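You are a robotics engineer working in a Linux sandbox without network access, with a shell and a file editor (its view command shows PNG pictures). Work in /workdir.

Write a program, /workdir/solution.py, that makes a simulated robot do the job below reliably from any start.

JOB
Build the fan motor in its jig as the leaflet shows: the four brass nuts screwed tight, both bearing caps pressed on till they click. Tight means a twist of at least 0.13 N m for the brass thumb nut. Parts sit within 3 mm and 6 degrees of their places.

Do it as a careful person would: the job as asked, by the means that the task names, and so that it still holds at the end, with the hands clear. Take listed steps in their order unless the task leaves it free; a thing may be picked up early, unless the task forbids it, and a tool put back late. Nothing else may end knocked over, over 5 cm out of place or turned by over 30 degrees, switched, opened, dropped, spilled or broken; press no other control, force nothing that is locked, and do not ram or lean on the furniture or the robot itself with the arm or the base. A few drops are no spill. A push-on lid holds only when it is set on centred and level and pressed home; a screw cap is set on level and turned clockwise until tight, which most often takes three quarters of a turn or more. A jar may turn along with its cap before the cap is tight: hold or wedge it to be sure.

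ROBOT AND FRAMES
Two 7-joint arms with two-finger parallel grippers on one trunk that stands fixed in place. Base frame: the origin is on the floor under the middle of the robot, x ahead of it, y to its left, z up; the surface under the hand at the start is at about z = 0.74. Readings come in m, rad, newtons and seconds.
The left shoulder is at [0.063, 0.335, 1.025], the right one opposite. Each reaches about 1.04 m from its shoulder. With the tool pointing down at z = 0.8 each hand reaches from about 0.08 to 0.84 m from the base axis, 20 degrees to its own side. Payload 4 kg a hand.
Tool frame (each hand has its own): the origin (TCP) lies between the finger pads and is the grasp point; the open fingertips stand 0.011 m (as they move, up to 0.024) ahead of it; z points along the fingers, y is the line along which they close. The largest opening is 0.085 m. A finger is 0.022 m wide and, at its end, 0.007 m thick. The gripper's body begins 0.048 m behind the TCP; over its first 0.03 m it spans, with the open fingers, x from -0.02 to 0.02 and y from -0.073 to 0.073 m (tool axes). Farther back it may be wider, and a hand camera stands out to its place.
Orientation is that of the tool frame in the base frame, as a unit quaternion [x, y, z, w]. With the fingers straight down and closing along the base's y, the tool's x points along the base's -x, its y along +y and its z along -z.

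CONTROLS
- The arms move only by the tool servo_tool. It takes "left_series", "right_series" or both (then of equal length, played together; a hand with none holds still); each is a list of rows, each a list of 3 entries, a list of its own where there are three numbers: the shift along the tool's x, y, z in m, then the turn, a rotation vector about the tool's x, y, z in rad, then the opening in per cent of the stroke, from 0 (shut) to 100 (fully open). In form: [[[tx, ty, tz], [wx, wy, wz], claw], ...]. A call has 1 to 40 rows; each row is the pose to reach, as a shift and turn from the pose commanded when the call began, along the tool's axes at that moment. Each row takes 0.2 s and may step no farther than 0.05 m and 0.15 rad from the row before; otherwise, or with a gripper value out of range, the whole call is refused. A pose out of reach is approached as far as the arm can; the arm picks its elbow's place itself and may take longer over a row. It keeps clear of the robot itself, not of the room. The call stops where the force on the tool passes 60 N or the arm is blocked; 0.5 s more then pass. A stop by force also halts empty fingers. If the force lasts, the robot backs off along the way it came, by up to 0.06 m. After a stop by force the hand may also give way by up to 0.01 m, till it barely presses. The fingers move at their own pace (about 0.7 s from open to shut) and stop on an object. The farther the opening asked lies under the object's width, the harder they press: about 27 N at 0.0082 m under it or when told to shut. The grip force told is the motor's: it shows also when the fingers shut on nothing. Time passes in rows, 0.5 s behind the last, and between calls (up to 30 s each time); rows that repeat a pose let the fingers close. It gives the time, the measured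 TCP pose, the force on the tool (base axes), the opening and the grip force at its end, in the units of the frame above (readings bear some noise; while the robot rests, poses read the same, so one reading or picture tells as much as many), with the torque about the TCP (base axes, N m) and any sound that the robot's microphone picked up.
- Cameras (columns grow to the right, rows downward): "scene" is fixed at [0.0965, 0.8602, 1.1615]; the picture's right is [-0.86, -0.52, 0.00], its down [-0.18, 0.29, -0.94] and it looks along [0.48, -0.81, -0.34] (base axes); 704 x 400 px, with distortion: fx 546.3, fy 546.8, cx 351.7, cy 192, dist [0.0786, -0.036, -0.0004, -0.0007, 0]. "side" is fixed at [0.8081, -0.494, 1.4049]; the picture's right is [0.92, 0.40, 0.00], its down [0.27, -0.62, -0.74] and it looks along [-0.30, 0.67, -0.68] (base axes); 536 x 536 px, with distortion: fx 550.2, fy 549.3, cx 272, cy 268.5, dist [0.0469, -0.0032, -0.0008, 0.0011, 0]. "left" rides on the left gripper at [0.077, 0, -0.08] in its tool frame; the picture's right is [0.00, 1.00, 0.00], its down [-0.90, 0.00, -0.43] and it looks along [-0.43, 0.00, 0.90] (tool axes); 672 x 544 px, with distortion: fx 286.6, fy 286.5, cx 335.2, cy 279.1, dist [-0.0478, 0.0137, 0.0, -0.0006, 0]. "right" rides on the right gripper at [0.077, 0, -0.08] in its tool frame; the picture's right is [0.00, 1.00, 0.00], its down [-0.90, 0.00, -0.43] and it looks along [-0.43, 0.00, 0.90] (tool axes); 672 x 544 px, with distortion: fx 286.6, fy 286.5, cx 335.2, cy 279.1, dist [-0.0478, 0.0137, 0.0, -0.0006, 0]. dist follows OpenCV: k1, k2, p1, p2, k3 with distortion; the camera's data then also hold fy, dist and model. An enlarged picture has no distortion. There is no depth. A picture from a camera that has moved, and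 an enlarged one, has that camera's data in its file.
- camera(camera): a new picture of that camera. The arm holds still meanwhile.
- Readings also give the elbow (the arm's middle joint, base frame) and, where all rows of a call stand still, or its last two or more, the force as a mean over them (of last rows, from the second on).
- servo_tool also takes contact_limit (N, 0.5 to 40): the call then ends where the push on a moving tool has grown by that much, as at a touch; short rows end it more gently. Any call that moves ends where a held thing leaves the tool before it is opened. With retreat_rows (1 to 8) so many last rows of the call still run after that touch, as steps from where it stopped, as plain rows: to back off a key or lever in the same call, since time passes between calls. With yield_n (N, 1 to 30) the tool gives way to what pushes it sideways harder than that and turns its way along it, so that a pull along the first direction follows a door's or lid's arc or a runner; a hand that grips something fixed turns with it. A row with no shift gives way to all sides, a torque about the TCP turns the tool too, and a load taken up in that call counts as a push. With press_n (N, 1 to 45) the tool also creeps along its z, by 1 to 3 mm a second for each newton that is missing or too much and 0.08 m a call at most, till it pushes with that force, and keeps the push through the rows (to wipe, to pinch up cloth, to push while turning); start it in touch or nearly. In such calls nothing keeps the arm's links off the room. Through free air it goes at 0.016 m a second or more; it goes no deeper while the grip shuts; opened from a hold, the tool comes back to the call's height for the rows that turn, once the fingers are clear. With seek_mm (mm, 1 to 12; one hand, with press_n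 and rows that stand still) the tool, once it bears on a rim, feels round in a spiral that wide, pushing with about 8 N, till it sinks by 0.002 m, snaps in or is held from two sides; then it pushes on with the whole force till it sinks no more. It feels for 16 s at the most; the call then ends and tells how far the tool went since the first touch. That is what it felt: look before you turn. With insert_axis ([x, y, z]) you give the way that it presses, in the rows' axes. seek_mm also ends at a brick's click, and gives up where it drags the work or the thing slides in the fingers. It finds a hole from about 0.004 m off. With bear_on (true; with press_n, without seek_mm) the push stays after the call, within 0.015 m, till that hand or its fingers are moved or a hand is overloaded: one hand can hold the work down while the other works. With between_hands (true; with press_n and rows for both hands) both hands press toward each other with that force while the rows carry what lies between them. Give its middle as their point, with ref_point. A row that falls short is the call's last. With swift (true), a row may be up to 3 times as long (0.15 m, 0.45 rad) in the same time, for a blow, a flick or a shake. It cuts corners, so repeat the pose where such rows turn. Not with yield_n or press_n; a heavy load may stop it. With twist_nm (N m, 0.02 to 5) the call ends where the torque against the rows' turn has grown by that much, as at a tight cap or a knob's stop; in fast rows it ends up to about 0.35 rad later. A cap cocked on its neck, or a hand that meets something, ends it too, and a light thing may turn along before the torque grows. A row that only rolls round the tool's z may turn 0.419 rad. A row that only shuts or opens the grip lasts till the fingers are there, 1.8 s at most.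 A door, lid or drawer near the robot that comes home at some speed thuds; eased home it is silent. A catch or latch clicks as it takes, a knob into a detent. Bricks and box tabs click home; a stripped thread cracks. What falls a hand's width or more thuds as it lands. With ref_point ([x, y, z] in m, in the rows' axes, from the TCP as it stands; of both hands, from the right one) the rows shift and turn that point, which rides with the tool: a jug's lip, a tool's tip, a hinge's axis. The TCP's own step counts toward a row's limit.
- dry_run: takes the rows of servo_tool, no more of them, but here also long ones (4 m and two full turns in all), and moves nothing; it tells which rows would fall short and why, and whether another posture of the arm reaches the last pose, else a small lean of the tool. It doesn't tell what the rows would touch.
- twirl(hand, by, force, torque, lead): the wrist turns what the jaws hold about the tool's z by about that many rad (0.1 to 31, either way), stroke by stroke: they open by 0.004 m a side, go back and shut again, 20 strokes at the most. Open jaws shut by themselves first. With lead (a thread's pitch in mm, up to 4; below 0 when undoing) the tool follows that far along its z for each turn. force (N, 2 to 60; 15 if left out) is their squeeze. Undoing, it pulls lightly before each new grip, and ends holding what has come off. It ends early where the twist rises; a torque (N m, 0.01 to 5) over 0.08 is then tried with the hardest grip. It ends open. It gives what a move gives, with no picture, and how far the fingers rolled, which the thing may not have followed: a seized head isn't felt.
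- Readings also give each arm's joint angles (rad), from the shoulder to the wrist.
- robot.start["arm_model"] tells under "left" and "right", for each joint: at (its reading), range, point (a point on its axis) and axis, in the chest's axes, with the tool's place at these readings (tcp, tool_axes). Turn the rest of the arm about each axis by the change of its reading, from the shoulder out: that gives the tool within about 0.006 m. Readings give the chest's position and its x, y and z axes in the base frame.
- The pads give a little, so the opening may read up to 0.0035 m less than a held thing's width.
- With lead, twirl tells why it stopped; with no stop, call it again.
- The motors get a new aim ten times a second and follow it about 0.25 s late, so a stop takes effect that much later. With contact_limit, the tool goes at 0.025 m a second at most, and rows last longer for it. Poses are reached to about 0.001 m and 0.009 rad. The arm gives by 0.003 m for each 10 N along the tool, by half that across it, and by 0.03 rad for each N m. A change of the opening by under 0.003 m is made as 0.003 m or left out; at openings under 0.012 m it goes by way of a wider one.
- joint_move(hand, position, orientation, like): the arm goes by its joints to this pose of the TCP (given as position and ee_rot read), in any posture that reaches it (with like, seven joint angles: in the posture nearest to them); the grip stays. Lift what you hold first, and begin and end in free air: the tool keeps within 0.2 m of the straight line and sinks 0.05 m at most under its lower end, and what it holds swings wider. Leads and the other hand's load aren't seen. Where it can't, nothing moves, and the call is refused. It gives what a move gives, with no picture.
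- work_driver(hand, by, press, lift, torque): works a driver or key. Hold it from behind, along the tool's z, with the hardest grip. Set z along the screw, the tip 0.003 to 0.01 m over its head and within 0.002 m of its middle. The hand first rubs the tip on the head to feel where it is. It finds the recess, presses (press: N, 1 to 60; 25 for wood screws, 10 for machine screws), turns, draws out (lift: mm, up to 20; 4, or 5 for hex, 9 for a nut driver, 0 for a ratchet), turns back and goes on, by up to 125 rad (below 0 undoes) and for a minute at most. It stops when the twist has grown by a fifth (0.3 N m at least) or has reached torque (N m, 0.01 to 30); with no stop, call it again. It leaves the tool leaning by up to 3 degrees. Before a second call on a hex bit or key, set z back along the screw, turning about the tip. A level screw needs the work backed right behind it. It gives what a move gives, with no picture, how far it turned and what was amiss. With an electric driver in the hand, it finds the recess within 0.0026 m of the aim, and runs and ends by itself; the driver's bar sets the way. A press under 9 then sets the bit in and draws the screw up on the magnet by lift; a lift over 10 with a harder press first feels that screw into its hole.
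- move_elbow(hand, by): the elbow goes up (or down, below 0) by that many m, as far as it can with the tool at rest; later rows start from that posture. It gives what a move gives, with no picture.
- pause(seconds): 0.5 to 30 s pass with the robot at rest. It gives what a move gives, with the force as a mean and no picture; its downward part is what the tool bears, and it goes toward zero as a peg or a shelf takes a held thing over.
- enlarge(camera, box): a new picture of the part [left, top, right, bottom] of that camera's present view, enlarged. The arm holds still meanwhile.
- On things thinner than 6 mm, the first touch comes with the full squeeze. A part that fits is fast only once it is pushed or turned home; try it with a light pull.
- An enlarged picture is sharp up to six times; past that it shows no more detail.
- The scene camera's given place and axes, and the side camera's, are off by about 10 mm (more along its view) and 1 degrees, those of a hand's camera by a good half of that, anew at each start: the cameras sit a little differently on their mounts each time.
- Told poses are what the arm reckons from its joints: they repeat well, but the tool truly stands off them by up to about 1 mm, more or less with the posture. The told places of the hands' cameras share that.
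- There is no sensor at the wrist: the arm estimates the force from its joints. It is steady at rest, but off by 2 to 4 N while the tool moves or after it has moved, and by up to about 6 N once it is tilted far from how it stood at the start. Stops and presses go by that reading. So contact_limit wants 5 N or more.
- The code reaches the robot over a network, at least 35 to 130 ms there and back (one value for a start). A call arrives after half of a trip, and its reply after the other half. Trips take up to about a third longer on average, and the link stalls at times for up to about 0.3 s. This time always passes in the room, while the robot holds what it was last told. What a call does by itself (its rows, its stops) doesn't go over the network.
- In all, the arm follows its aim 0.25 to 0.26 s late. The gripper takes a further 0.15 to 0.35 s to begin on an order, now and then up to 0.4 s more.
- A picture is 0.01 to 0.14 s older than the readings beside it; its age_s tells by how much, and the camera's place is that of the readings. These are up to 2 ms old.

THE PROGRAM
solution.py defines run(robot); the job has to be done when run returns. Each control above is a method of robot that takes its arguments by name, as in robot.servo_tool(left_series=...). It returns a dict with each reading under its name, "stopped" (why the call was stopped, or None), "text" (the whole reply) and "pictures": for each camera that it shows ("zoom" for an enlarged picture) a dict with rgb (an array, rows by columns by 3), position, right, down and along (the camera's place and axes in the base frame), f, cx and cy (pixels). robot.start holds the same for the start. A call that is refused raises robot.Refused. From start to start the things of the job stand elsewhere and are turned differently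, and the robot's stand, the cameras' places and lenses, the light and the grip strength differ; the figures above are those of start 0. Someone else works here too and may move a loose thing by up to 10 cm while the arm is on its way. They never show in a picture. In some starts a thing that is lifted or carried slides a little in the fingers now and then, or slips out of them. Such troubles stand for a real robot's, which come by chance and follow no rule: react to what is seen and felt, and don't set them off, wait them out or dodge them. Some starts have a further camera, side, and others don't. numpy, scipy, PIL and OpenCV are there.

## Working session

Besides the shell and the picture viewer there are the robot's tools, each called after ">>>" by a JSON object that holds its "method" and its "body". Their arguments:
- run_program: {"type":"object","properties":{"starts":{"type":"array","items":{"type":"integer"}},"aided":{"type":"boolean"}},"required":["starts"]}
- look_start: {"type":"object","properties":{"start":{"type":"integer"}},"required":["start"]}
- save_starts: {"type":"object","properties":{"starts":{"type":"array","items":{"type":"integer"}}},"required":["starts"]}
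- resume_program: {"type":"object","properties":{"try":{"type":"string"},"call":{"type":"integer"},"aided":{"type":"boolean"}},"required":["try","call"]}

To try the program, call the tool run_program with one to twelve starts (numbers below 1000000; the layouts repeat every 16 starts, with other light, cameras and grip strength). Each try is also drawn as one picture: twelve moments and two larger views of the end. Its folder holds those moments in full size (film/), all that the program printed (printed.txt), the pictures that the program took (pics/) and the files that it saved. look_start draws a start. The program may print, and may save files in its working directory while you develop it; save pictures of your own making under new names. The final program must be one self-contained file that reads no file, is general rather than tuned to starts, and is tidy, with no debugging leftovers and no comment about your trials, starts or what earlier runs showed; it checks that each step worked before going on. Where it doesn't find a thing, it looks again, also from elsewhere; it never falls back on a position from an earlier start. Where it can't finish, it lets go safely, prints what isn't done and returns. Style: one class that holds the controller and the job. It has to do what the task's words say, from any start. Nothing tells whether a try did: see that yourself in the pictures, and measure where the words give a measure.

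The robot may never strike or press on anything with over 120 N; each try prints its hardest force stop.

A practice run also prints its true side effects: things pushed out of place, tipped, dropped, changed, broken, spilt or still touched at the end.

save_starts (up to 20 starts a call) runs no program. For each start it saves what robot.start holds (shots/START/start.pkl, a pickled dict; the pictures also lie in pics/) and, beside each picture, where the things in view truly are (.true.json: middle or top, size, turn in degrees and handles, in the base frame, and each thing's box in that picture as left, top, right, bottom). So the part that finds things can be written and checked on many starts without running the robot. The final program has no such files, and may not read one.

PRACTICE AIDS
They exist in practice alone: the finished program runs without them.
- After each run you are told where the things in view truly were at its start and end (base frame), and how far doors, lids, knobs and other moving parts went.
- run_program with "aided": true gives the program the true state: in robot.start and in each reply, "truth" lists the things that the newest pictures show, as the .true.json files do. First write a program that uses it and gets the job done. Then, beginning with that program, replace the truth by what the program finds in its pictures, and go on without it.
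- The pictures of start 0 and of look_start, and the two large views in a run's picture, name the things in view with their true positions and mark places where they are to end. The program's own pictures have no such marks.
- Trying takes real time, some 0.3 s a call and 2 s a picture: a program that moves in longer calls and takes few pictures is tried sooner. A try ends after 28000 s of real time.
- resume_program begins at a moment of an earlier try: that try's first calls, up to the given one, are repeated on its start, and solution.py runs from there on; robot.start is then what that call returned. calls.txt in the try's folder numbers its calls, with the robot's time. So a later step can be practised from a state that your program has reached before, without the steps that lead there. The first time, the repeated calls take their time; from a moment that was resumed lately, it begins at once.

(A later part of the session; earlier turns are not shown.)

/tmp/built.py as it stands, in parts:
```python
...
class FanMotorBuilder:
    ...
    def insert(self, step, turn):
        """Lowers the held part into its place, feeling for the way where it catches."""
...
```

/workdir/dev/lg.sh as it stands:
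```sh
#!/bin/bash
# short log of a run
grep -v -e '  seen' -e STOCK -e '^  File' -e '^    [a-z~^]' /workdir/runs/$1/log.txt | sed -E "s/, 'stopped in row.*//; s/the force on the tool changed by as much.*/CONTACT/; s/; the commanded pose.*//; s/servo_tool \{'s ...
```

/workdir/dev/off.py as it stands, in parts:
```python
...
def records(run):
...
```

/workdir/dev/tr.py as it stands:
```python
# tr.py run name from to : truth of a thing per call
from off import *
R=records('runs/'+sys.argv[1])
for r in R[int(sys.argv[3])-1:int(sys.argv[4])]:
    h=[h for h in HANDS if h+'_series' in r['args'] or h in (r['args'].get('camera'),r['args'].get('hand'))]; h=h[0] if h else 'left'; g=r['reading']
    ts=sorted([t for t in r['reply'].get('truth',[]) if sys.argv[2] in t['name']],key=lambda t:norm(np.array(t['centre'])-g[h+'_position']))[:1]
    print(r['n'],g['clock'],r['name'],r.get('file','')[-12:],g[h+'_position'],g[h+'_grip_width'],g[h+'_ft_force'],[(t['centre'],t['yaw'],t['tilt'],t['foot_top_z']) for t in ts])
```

View /workdir/dev/a.png

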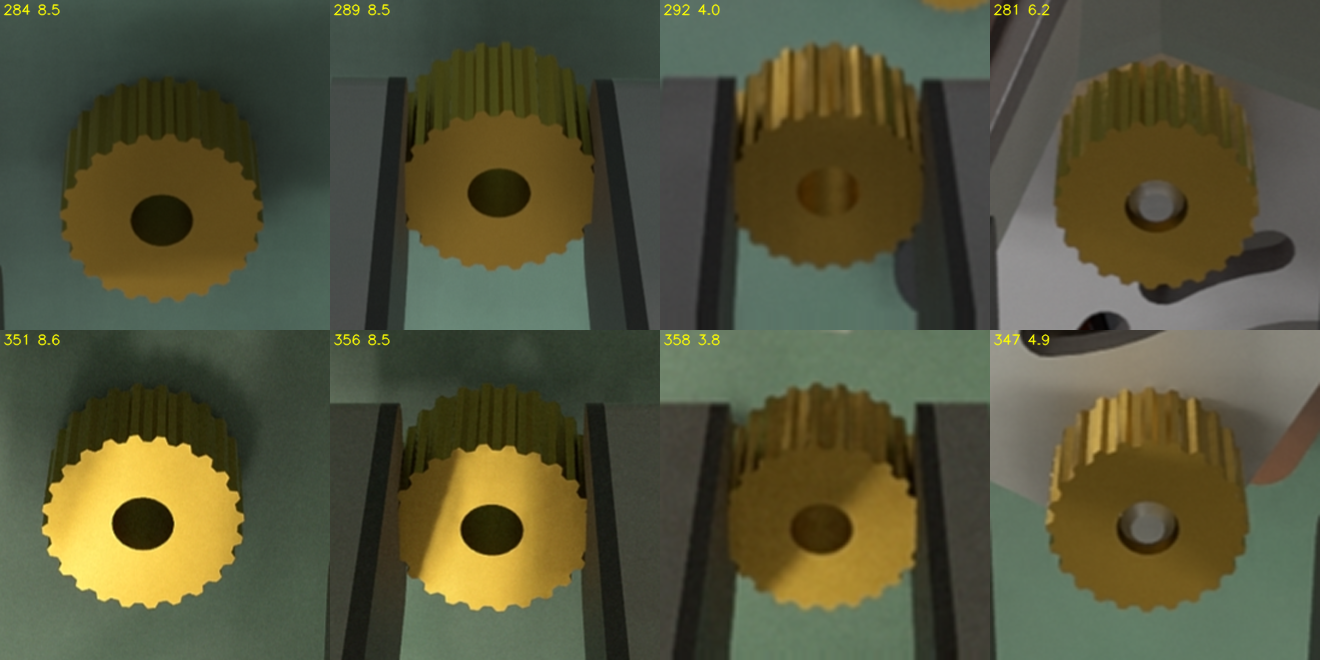

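```bash
cd /workdir && dev/lg.sh 015_start20 | tail -n +5 | grep -v -e inspect | head -84
```

```text
91#49 PICK studded bell right 0.05 1.03 [698.37, 9.36, 740.43] 7.76
113#52   locate studded bell [-0.08, 0.69, -0.62] -5.66 0.8
120#55   gripped studded bell 76.0 32.2
121#57   gauge studded bell [-0.28, -0.44, 0.12] [-2.57, 1.66, -2.85] 0.77
125#60   gauge studded bell [-0.26, -0.42, 0.09] [-2.2, 1.18, -3.59] 0.73
125#60   locate jig [0.15, -0.0, -0.1] -0.67 0.68
134#63   touch [0.23, -0.04, 0.26] [-0.5, -0.4, -1.9]
137#66   locate studded bell [0.14, 0.27, -0.12] 1.71 0.81
137#66 PICK bearing right 0 0.02 [535.86, -129.72, 739.92] 7.08
141#69   locate bearing [-0.98, -1.3, 0.06] 0.0 0.9
146#72   gripped bearing 16.0 32.2
147#74   gauge bearing [-0.42, -0.41, 0.09] [-1.69, 0.94, 0.0] 0.78
151#77   gauge bearing [-0.46, -0.42, 0.05] [-1.42, 0.89, 0.01] 0.73
151#77   locate studded bell [0.34, 0.25, 0.07] 2.71 0.81
158#80   touch [-0.12, 0.24, -0.01] [-0.2, -0.3, -0.6]
161#83   locate studded bell [-0.2, -0.07, 0.0] -1.88 0.69
161#83   locate bearing [0.32, 0.31, 0.11] -0.0 0.84
161#83 PICK felt ring right 0 1.14 [529.92, 4.35, 739.95] 15.73
165#86   locate felt ring [-0.56, -0.19, -0.26] 0.0 0.84
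169#89   gripped felt ring 24.9 0.0
170#91   gauge felt ring [0.81, -0.37, 0.42] [-0.88, -2.97, 0.01] 0.65
174#93   gauge felt ring [-0.1, 0.56, -0.1] [-0.27, 0.06, -0.0] 0.25
174#93 TROUBLE the felt ring does not sit right in the fingers
174#93 SET DOWN felt ring [495.72, -0.46, 739.94] 0.0
193#109 PICK felt ring right 0 1.14 [495.72, -0.46, 739.94] 15.92
209#112   locate felt ring [-8.08, 2.6, -0.02] 0.0 0.22
211#114   locate felt ring [-7.98, 6.82, 0.02] 0.0 0.22
211#114 TROUBLE the felt ring is no longer where it was seen
281#167 PICK felt ring right 0 1.78 [666.99, -204.61, 739.9] 5.45
298#170   locate felt ring [-0.84, 0.42, -0.18] 0.0 0.81
302#173   gripped felt ring 25.3 0.9
303#175   gauge felt ring [0.03, -0.4, 0.24] [-2.48, 1.2, 0.01] 0.7
308#178   gauge felt ring [0.01, -0.45, 0.21] [-1.13, -1.07, -0.01] 0.76
308#178   locate studded bell [0.04, 0.36, 0.13] 0.9 0.81
315#181   touch [-0.04, 0.03, -0.6] [0.1, -0.6, -1.5]
318#184   locate studded bell [0.15, -0.24, 0.19] -0.55 0.69
318#184   locate felt ring [0.04, 0.53, -0.06] -0.01 0.78
318#184 PICK blue cap left 0 0.0 [718.1, 191.3, 739.89] 18.63
327#188   locate blue cap [1.99, -0.33, -0.04] 0.0 0.89
331#191   gripped blue cap 30.8 31.9
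332#193   gauge blue cap [-0.28, -0.3, 0.6] [-0.49, 4.54, -0.01] 0.9
332#193 SET DOWN blue cap [523.72, -0.46, 739.94] 0.0
340#197 PICK blue cap right 0 2.49 [523.72, -0.46, 739.94] 16.92
349#201   locate blue cap [-1.6, 1.31, 0.18] 0.0 0.82
353#204   gripped blue cap 30.4 32.1
354#206   gauge blue cap [0.11, -0.41, -0.07] [0.95, -2.96, -0.0] 0.76
358#208   gauge blue cap [0.14, -0.39, -0.08] [0.6, -2.61, 0.01] 0.77
358#208   locate studded bell [-0.02, 0.17, 0.17] 0.4 0.83
365#211   touch [0.27, -0.1, 1.2] [-0.9, -0.3, -0.3]
   >#212 servo_tool {'heard': 'snap'}
372#215   locate studded bell [-0.07, -0.06, 0.12] -3.71 0.76
372#215   locate blue cap [0.02, 0.01, 0.2] -0.0 0.73
372#215 PICK stator right 0 1.69 [481.9, 103.43, 740.29] 26.99
378#218   locate stator [-0.58, -0.11, -0.34] -6.75 0.92
383#221   gripped stator 76.0 31.5
384#223   gauge stator [-0.12, -0.32, -0.14] [2.88, -3.02, -0.24] 0.87
390#226   gauge stator [-0.1, -0.35, -0.11] [3.94, -2.25, -0.52] 0.91
390#226   locate studded bell [0.11, 0.37, 0.21] 0.46 0.8
396#229   touch [-0.1, 0.64, 37.91] [-0.3, -1.5, -5.4]
404#231   felt round (0, 0) True
407#232   touch [0.2, -0.46, 9.0] [-0.7, -0.2, -4.7]
413#234   felt round (0, 0) False
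415#235   touch [0.15, -0.16, 8.01] [-2.3, -1.6, -2.2]
418#238   gauge stator [-0.08, -0.33, -0.13] [4.85, -1.85, -0.44] 0.9
418#238   locate studded bell [0.11, -0.17, 0.31] 1.51 0.79
425#241   touch [0.25, 0.37, 37.38] [-0.5, 0.8, -6.7]
433#243   felt round (0, 0) True
436#244   touch [0.15, 0.17, 8.38] [0.0, -0.8, -3.9]
442#246   felt round (1.2, 0) False
444#247   touch [0.36, -0.03, 8.28] [-0.6, 0.1, -6.3]
448#249   felt round (-1.2, 0) False
450#250   touch [-0.68, -0.03, 8.18] [-0.2, 0.0, -5.0]
453#253   gauge stator [-0.13, -0.35, -0.12] [4.76, 0.4, -0.36] 0.9
453#253   locate studded bell [-0.23, -0.17, 0.26] 10.4 0.81
459#256   touch [0.24, 0.12, 37.8] [0.0, -1.2, -4.7]
466#258   felt round (0, 1) False
467#259   touch [0.08, 0.49, 36.7] [-0.8, -0.7, -5.1]
474#261   felt round (0, -1) True
478#262   touch [0.23, -0.57, 8.4] [-0.5, 1.1, -6.1]
478#262 TROUBLE the stator does not go down into its place
478#262 SET DOWN stator [523.72, -0.46, 739.94] 0.08
535#309 PICK stator right 0 1.66 [525.44, -0.14, 740.17] 42.93
549#312   locate stator [-1.25, -0.4, -0.35] -1.83 0.92
555#315   gripped stator 76.0 32.1
```

```bash
cd /workdir && python3 dev/tr.py 015_start20 felt 87 94; grep -h 'gripped felt' runs/015*/log.txt; grep -h -A12 'PICK felt' runs/015*/log.txt | grep -e gauge -e touch | cut -c1-110
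```

```text
87 166.4 servo_tool  [0.5295, 0.0045, 0.7913] 0.0329 [0.2, 0.2, -0.3] [([0.53, 0.005, 0.744], 51.0, 0, [0.74, 0.748])]
88 168.2 servo_tool  [0.529, 0.0041, 0.764] 0.0329 [1.0, 0.0, 0.6] [([0.53, 0.005, 0.744], 51.0, 0, [0.74, 0.748])]
89 169.3 servo_tool  [0.5291, 0.0041, 0.7643] 0.0249 [0.2, 0.2, 0.2] [([0.53, 0.005, 0.744], 50.0, 0, [0.74, 0.748])]
90 170.5 servo_tool  [0.5294, 0.0042, 0.7765] 0.0249 [-0.1, 0.2, -1.5] [([0.531, 0.006, 0.756], 50.0, 0, [0.752, 0.76])]
91 170.5 enlarge 111_zoom.png [0.5294, 0.0042, 0.7765] 0.0249 [-0.1, 0.2, -1.5] [([0.531, 0.005, 0.756], 50.0, 0, [0.752, 0.76])]
92 173.8 servo_tool  [0.6657, -0.1208, 0.878] 0.0249 [-0.8, 0.2, -0.9] [([0.658, -0.126, 0.773], -72.0, 90, [0.758, 0.788])]
93 173.8 enlarge 113_zoom.png [0.6657, -0.1208, 0.878] 0.0249 [-0.8, 0.2, -0.9] [([0.658, -0.126, 0.773], -72.0, 90, [0.758, 0.788])]
94 177.4 servo_tool  [0.4949, 0.0, 0.7799] 0.0249 [0.1, -0.8, 0.4] [([0.658, -0.126, 0.773], -72.0, 90, [0.758, 0.788])]
163#87   gripped felt ring 25.2 1.2
1086#478   gripped felt ring 24.9 0.6
176#97   gripped felt ring 25.3 1.1
1093#461   gripped felt ring 24.8 0.9
169#89   gripped felt ring 24.9 0.0
302#173   gripped felt ring 25.3 0.9
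166#89   gripped felt ring 25.2 1.0
174#90   gripped felt ring 24.8 1.5
150#78   gripped felt ring 24.8 0.9
165#89   gauge felt ring [-0.45, -0.41, -0.1] [-0.72, -3.6, 0.01] 0.75
169#91   gauge felt ring [-0.41, -0.41, -0.07] [0.0, -3.34, 0.01] 0.81
175#94   touch [0.41, -0.08, -0.34] [-0.4, -1.7, 2.8]
1087#480   gauge felt ring [-0.19, -0.56, 0.52] [-2.64, -0.99, 0.0] 0.72
1090#482   gauge felt ring [-0.16, -0.59, 0.29] [-3.19, -2.26, 0.0] 0.83
1097#485   touch [0.6, 0.28, -0.63] [-0.3, 1.4, -0.6]
177#99   gauge felt ring [-0.67, -0.02, -0.21] [-1.81, -4.0, 0.0] 0.74
181#101   gauge felt ring [-0.68, -0.0, -0.27] [-0.84, -3.87, 0.02] 0.81
188#104   touch [0.21, -0.19, -0.47] [-1.4, 1.2, 1.8]
1094#463   gauge felt ring [-0.12, 0.02, -0.03] [-1.54, -1.98, 0.01] 0.82
1099#466   gauge felt ring [-0.13, -0.01, -0.05] [-0.25, -1.39, -0.0] 0.82
1105#469   touch [0.14, -0.18, -0.82] [-2.6, 1.5, 3.5]
170#91   gauge felt ring [0.81, -0.37, 0.42] [-0.88, -2.97, 0.01] 0.65
174#93   gauge felt ring [-0.1, 0.56, -0.1] [-0.27, 0.06, -0.0] 0.25
303#175   gauge felt ring [0.03, -0.4, 0.24] [-2.48, 1.2, 0.01] 0.7
308#178   gauge felt ring [0.01, -0.45, 0.21] [-1.13, -1.07, -0.01] 0.76
315#181   touch [-0.04, 0.03, -0.6] [0.1, -0.6, -1.5]
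167#91   gauge felt ring [0.24, -0.3, -0.15] [0.24, -1.26, 0.0] 0.81
172#94   gauge felt ring [0.23, -0.27, -0.22] [-0.21, -3.07, 0.01] 0.81
179#97   touch [0.26, 0.36, -0.18] [-0.9, 0.4, 1.3]
176#92   gauge felt ring [0.18, 0.2, 0.57] [-2.43, -1.3, 0.0] 0.73
179#94   gauge felt ring [0.16, 0.2, 0.52] [-2.13, -0.89, 0.0] 0.86
186#97   touch [0.12, 0.45, -0.01] [0.6, 1.1, 2.3]
151#80   gauge felt ring [0.96, 0.19, 0.82] [-3.46, -4.47, -0.03] 0.7
154#82   gauge felt ring [0.48, 0.2, 0.21] [-3.36, -2.66, -0.0] 0.81
161#85   touch [0.16, -0.2, 0.32] [-0.5, 0.1, 3.8]
```

```bash
cd /workdir && python3 - <<'E'
import sys; sys.path.insert(0,'dev')
from off import *
R=records('runs/015_start16')
for r in R[221:232]: print(r['n'],r['reading']['clock'],r['name'],[len(v) for v in r['args'].values() if isinstance(v,list)],r['stack'][-2:])
E
for s in 16 19; do dev/lg.sh 015_start$s | grep -e inspect -e 'NOT V' -e TROUBLE -e 'felt round' -e screw| cut -c1-100; done
```

```text
222 376.5 servo_tool [3] ['play', 'command']
223 379.7 servo_tool [7] ['play', 'command']
224 380.9 servo_tool [1] ['set_grip', 'command']
225 386.5 servo_tool [14] ['play', 'command']
226 387.7 servo_tool [1] ['set_grip', 'command']
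227 393.4 servo_tool [14] ['play', 'command']
228 394.6 servo_tool [1] ['set_grip', 'command']
229 400.2 servo_tool [14] ['play', 'command']
230 401.7 servo_tool [1] ['set_grip', 'command']
231 407.5 servo_tool [14] ['play', 'command']
232 408.5 servo_tool [1] ['set_grip', 'command']
130#65   inspect studded bell [0.49, -0.29, 0.07] 0.0 0.8 [83.13, 0.05, 1.0]
154#81   inspect bearing [0.72, -0.07, 0.67] 0.0 0.82 [34.68, 0.64, 0.83]
178#97   inspect felt ring [0.48, -0.1, -0.19] 0.0 0.8 [58.47, 0.17, 0.80]
205#115   inspect blue cap [0.04, 0.08, 0.12] 0.01 0.74 [-141.80, 0.60, 0.68]
236#131   felt round (0, 0) True
242#135   inspect stator [0.29, 0.33, -0.17] 0.0 0.75 [19.70, 0.76, 0.91]
269#152   inspect rotor [0.75, 0.27, -0.09] 0.0 0.82 [98.68, 0.05, 1.22]
294#169   inspect spacer [0.73, -0.15, 0.01] 0.01 0.8 [78.0, 0.07, 0.50]
319#186   inspect thrust ring [0.79, -0.21, 0.3] 0.0 0.73 [5.86, 0.58, 0.60]
350#203   inspect front bell [-0.11, 0.39, 0.08] 0.0 0.79 [110.81, 0.05, 0.95]
376#222   screw 0.0 0.05 [0.72, 1.19, 0.23, 0.44, -0.21, 1.53, 0.05]
518#261   inspect nut [-0.41, 0.22, 0.03] 0.0 0.58 [46.16, 0.73, 0.77]
543#276   felt round (0, 0) True
547#279   screw 0.0 -0.23 [0.46, 0.96, -0.47, 1.04, 0.4, 1.23, -0.23]
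687#318   inspect nut [-0.29, 0.41, -0.23] 0.0 0.61 [46.36, 0.73, 0.76]
717#335   felt round (0, 0) True
720#338   screw 0.0 0.02 [0.39, 0.72, -0.04, 1.44, 0.03, 0.97, -0.02]
846#377   inspect nut [-0.45, 0.54, -0.54] 0.01 0.76 [45.5, 0.68, 1.19]
860#383 TROUBLE the nut is no longer where it was seen
912#413   felt round (0, 0) True
915#416   screw 0.0 -0.13 [0.58, 0.9, 0.25, 1.09, -0.21, 1.17, 0.13]
1049#455   inspect nut [-0.28, 0.61, -0.3] 0.0 0.63 [47.00, 0.68, 1.17]
1072#471   inspect bearing [0.14, 0.25, -0.11] 0.0 0.76 [34.63, 0.61, 0.69]
1099#488   inspect felt ring [-0.11, 0.73, 0.09] 0.01 0.81 [68.09, 0.15, 0.75]
1132#504   felt round (0, 0) True
1140#509   inspect black cap [0.13, -0.03, 0.11] 0.01 0.86 [98.33, 0.07, 0.28]
1172#525   felt round (0, 0) True
1178#529   inspect slinger [1.05, 0.3, 1.21] 0.01 0.95 [47.95, 0.76, 0.55]
144#75   inspect studded bell [0.51, -0.37, 0.05] 0.0 0.81 [106.56, 0.07, 1.05]
167#91   inspect bearing [0.7, 0.06, 0.72] 0.0 0.83 [36.25, 0.63, 0.75]
190#107   inspect felt ring [0.3, -0.23, -0.18] 0.01 0.81 [68.33, 0.18, 0.85]
216#125   inspect blue cap [0.09, 0.04, 0.11] 0.01 0.75 [-142.75, 0.57, 0.67]
242#141   inspect stator [0.75, 0.05, 0.03] 0.0 0.77 [21.86, 0.75, 0.79]
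271#158   inspect rotor [-0.24, 0.78, -0.24] 0.0 0.77 [110.58, 0.05, 1.19]
304#176   inspect spacer [0.65, 0.28, 0.74] 0.01 0.79 [92.63, 0.10, 0.54]
328#192   inspect thrust ring [0.63, 0.14, 0.94] 0.01 0.84 [6.69, 0.55, 0.54]
360#210   inspect front bell [0.24, 0.31, 0.1] 0.0 0.83 [111.91, 0.05, 1.03]
389#227   screw 0.0 0.11 [0.31, 1.22, -0.49, 0.43, 0.46, 1.54, -0.11]
532#266   inspect nut [-0.8, -0.17, -0.26] 0.0 0.61 [48.63, 0.67, 1.17]
564#283   felt round (0, 0) True
568#286   screw 0.0 0.01 [0.52, 1.06, 0.03, 0.71, -0.03, 1.37, 0.01]
711#325   inspect nut [-0.65, -0.22, -0.08] 0.0 0.57 [45.77, 0.72, 0.68]
735#342   screw 0.0 -0.05 [0.54, 1.21, -0.22, 0.4, 0.21, 1.53, -0.05]
880#381   inspect nut [-0.84, -0.35, -0.23] 0.0 0.55 [45.34, 0.72, 0.74]
906#396   felt round (0, 0) True
912#399   screw 0.06 -0.07 [0.41, 1.23, -0.35, 0.39, 0.34, 1.49, -0.07]
1056#438   inspect nut [-0.87, -0.31, -0.26] 0.0 0.58 [45.75, 0.73, 0.69]
1085#455   inspect bearing [0.39, -0.22, 0.63] 0.01 0.84 [39.54, 0.61, 0.66]
1108#472   inspect felt ring [-0.11, -0.35, -0.42] 0.0 0.77 [69.08, 0.18, 0.86]
1134#487   felt round (0, 0) True
1142#492   inspect black cap [0.21, -0.08, 0.32] 0.01 0.86 [109.81, 0.07, 0.23]
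1172#508   felt round (0, 0) True
1177#512   inspect slinger [0.57, -0.22, 1.69] 0.01 0.9 [45.77, 0.56, 0.55]
```

```bash
cd /workdir && for s in 16 19; do dev/lg.sh 015_start$s | grep -A40 'PICK black' | grep -v -e inspect -e gripped| cut -c1-100; done; dev/lg.sh 015_start16 | grep -B4 -A3 TROUBLE
```

```text
1099#488 PICK black cap left 0 0.72 [378.24, 215.39, 740.2] 29.89
1109#492   locate black cap [2.66, -1.27, -0.07] 0.0 0.75
1115#497   gauge black cap [-0.05, -0.38, -0.05] [-0.08, -3.86, 0.01] 0.83
1118#499   gauge black cap [-0.06, -0.37, -0.13] [0.29, -2.17, -0.0] 0.81
1118#499   locate front bell [-0.38, 0.32, 0.2] -0.37 0.84
1118#499   locate shaft [0.16, 0.53, 0.0] 0.0 0.74
1124#502   touch [0.35, 0.04, 6.97] [-0.6, -1.0, 3.8]
1132#504   felt round (0, 0) True
1133#505   touch [-0.23, -0.02, 3.87] [0.0, -1.2, 1.5]
   >#506 servo_tool {'heard': 'snap'}
1140#509   locate front bell [-0.34, -0.06, 0.08] -0.72 0.72
1140#509   locate shaft [-0.34, 0.66, -0.0] 0.0 0.83
1140#509   locate black cap [0.13, -0.03, 0.11] 0.0 0.86
1140#509 PICK slinger right 0 0.12 [450.05, 226.32, 740.15] 45.84
1151#513   locate slinger [1.82, -1.08, 0.27] 0.0 0.8
1157#518   gauge slinger [-0.34, -0.61, -0.24] [-0.28, -2.91, -0.0] 0.59
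1160#520   gauge slinger [-0.17, -0.64, -0.12] [0.22, -2.21, 0.0] 0.71
1160#520   locate front bell [0.38, -0.24, 0.36] 3.15 0.8
1160#520   locate shaft [-0.37, 0.43, -0.0] 0.0 0.77
1165#523   touch [0.8, 0.49, 19.77] [-0.9, -0.6, -1.4]
1172#525   felt round (0, 0) True
1175#526   touch [0.35, 0.53, -0.13] [1.8, 1.7, -0.3]
1178#529   locate front bell [0.23, -0.18, 0.24] -1.57 0.88
1178#529   locate shaft [0.21, 0.09, -0.0] 0.0 0.87
1178#529   locate slinger [1.05, 0.3, 1.21] -0.01 0.95
1186#533 END 17
1108#472 PICK black cap left 0 0.72 [568.07, -70.76, 740.69] 22.67
1112#475   locate black cap [-0.43, -0.85, -0.2] 0.0 0.91
1117#480   gauge black cap [-0.08, -0.04, -0.11] [-1.11, -3.1, 0.0] 0.86
1120#482   gauge black cap [-0.09, -0.02, -0.13] [-0.57, -2.03, 0.01] 0.82
1120#482   locate front bell [-0.18, -0.07, 0.07] 0.11 0.9
1120#482   locate shaft [-0.03, 0.29, -0.0] 0.0 0.82
1127#485   touch [0.53, 0.01, 6.24] [-2.6, 0.8, 1.3]
1134#487   felt round (0, 0) True
1135#488   touch [0.14, 0.26, 1.14] [-3.3, 1.3, 8.0]
   >#489 servo_tool {'heard': 'snap'}
1142#492   locate front bell [0.17, 0.02, 0.09] -1.24 0.71
1142#492   locate shaft [-0.02, 0.37, -0.0] 0.0 0.88
1142#492   locate black cap [0.21, -0.08, 0.32] 0.01 0.86
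1142#492 PICK slinger left 0 0.14 [739.62, 388.48, 740.61] 7.98
1148#495   locate slinger [-0.8, -0.61, 0.2] 0.0 0.83
1154#500   gauge slinger [0.48, 0.01, -0.26] [-0.35, -4.32, 0.0] 0.61
1159#503   gauge slinger [0.62, 0.01, -0.12] [-0.31, -2.9, -0.0] 0.71
1159#503   locate front bell [-0.18, -0.12, 0.02] 1.21 0.86
1159#503   locate shaft [-0.03, 0.31, -0.0] 0.0 0.9
1164#506   touch [1.33, 0.34, 19.48] [-2.3, 0.6, 2.8]
1172#508   felt round (0, 0) True
1174#509   touch [0.53, 0.56, -0.63] [-3.4, 1.5, 4.9]
1177#512   locate front bell [0.27, -0.04, 0.16] 0.02 0.85
1177#512   locate shaft [-0.05, 0.36, -0.0] 0.0 0.84
1177#512   locate slinger [0.57, -0.22, 1.69] 0.02 0.9
1185#516 END 17
846#377   inspect nut [-0.45, 0.54, -0.54] 0.01 0.76 [45.5, 0.68, 1.19]
846#377 PICK nut right 0 0.92 [493.61, 84.62, 740.08] 7.09
858#381   locate nut [7.69, 2.19, 0.0] 0.0 0.07
860#383   locate nut [-7.16, -8.1, 0.0] 0.0 0.01
860#383 TROUBLE the nut is no longer where it was seen
875#396 PICK nut left 0 0.0 [480.2, 137.68, 740.09] 9.94
   >#399 move_elbow {'left hand out of reach, approached as far as the arm can': 'row 1'}
890#401   locate nut [-1.51, 0.68, -0.13] 0.0 0.62
```

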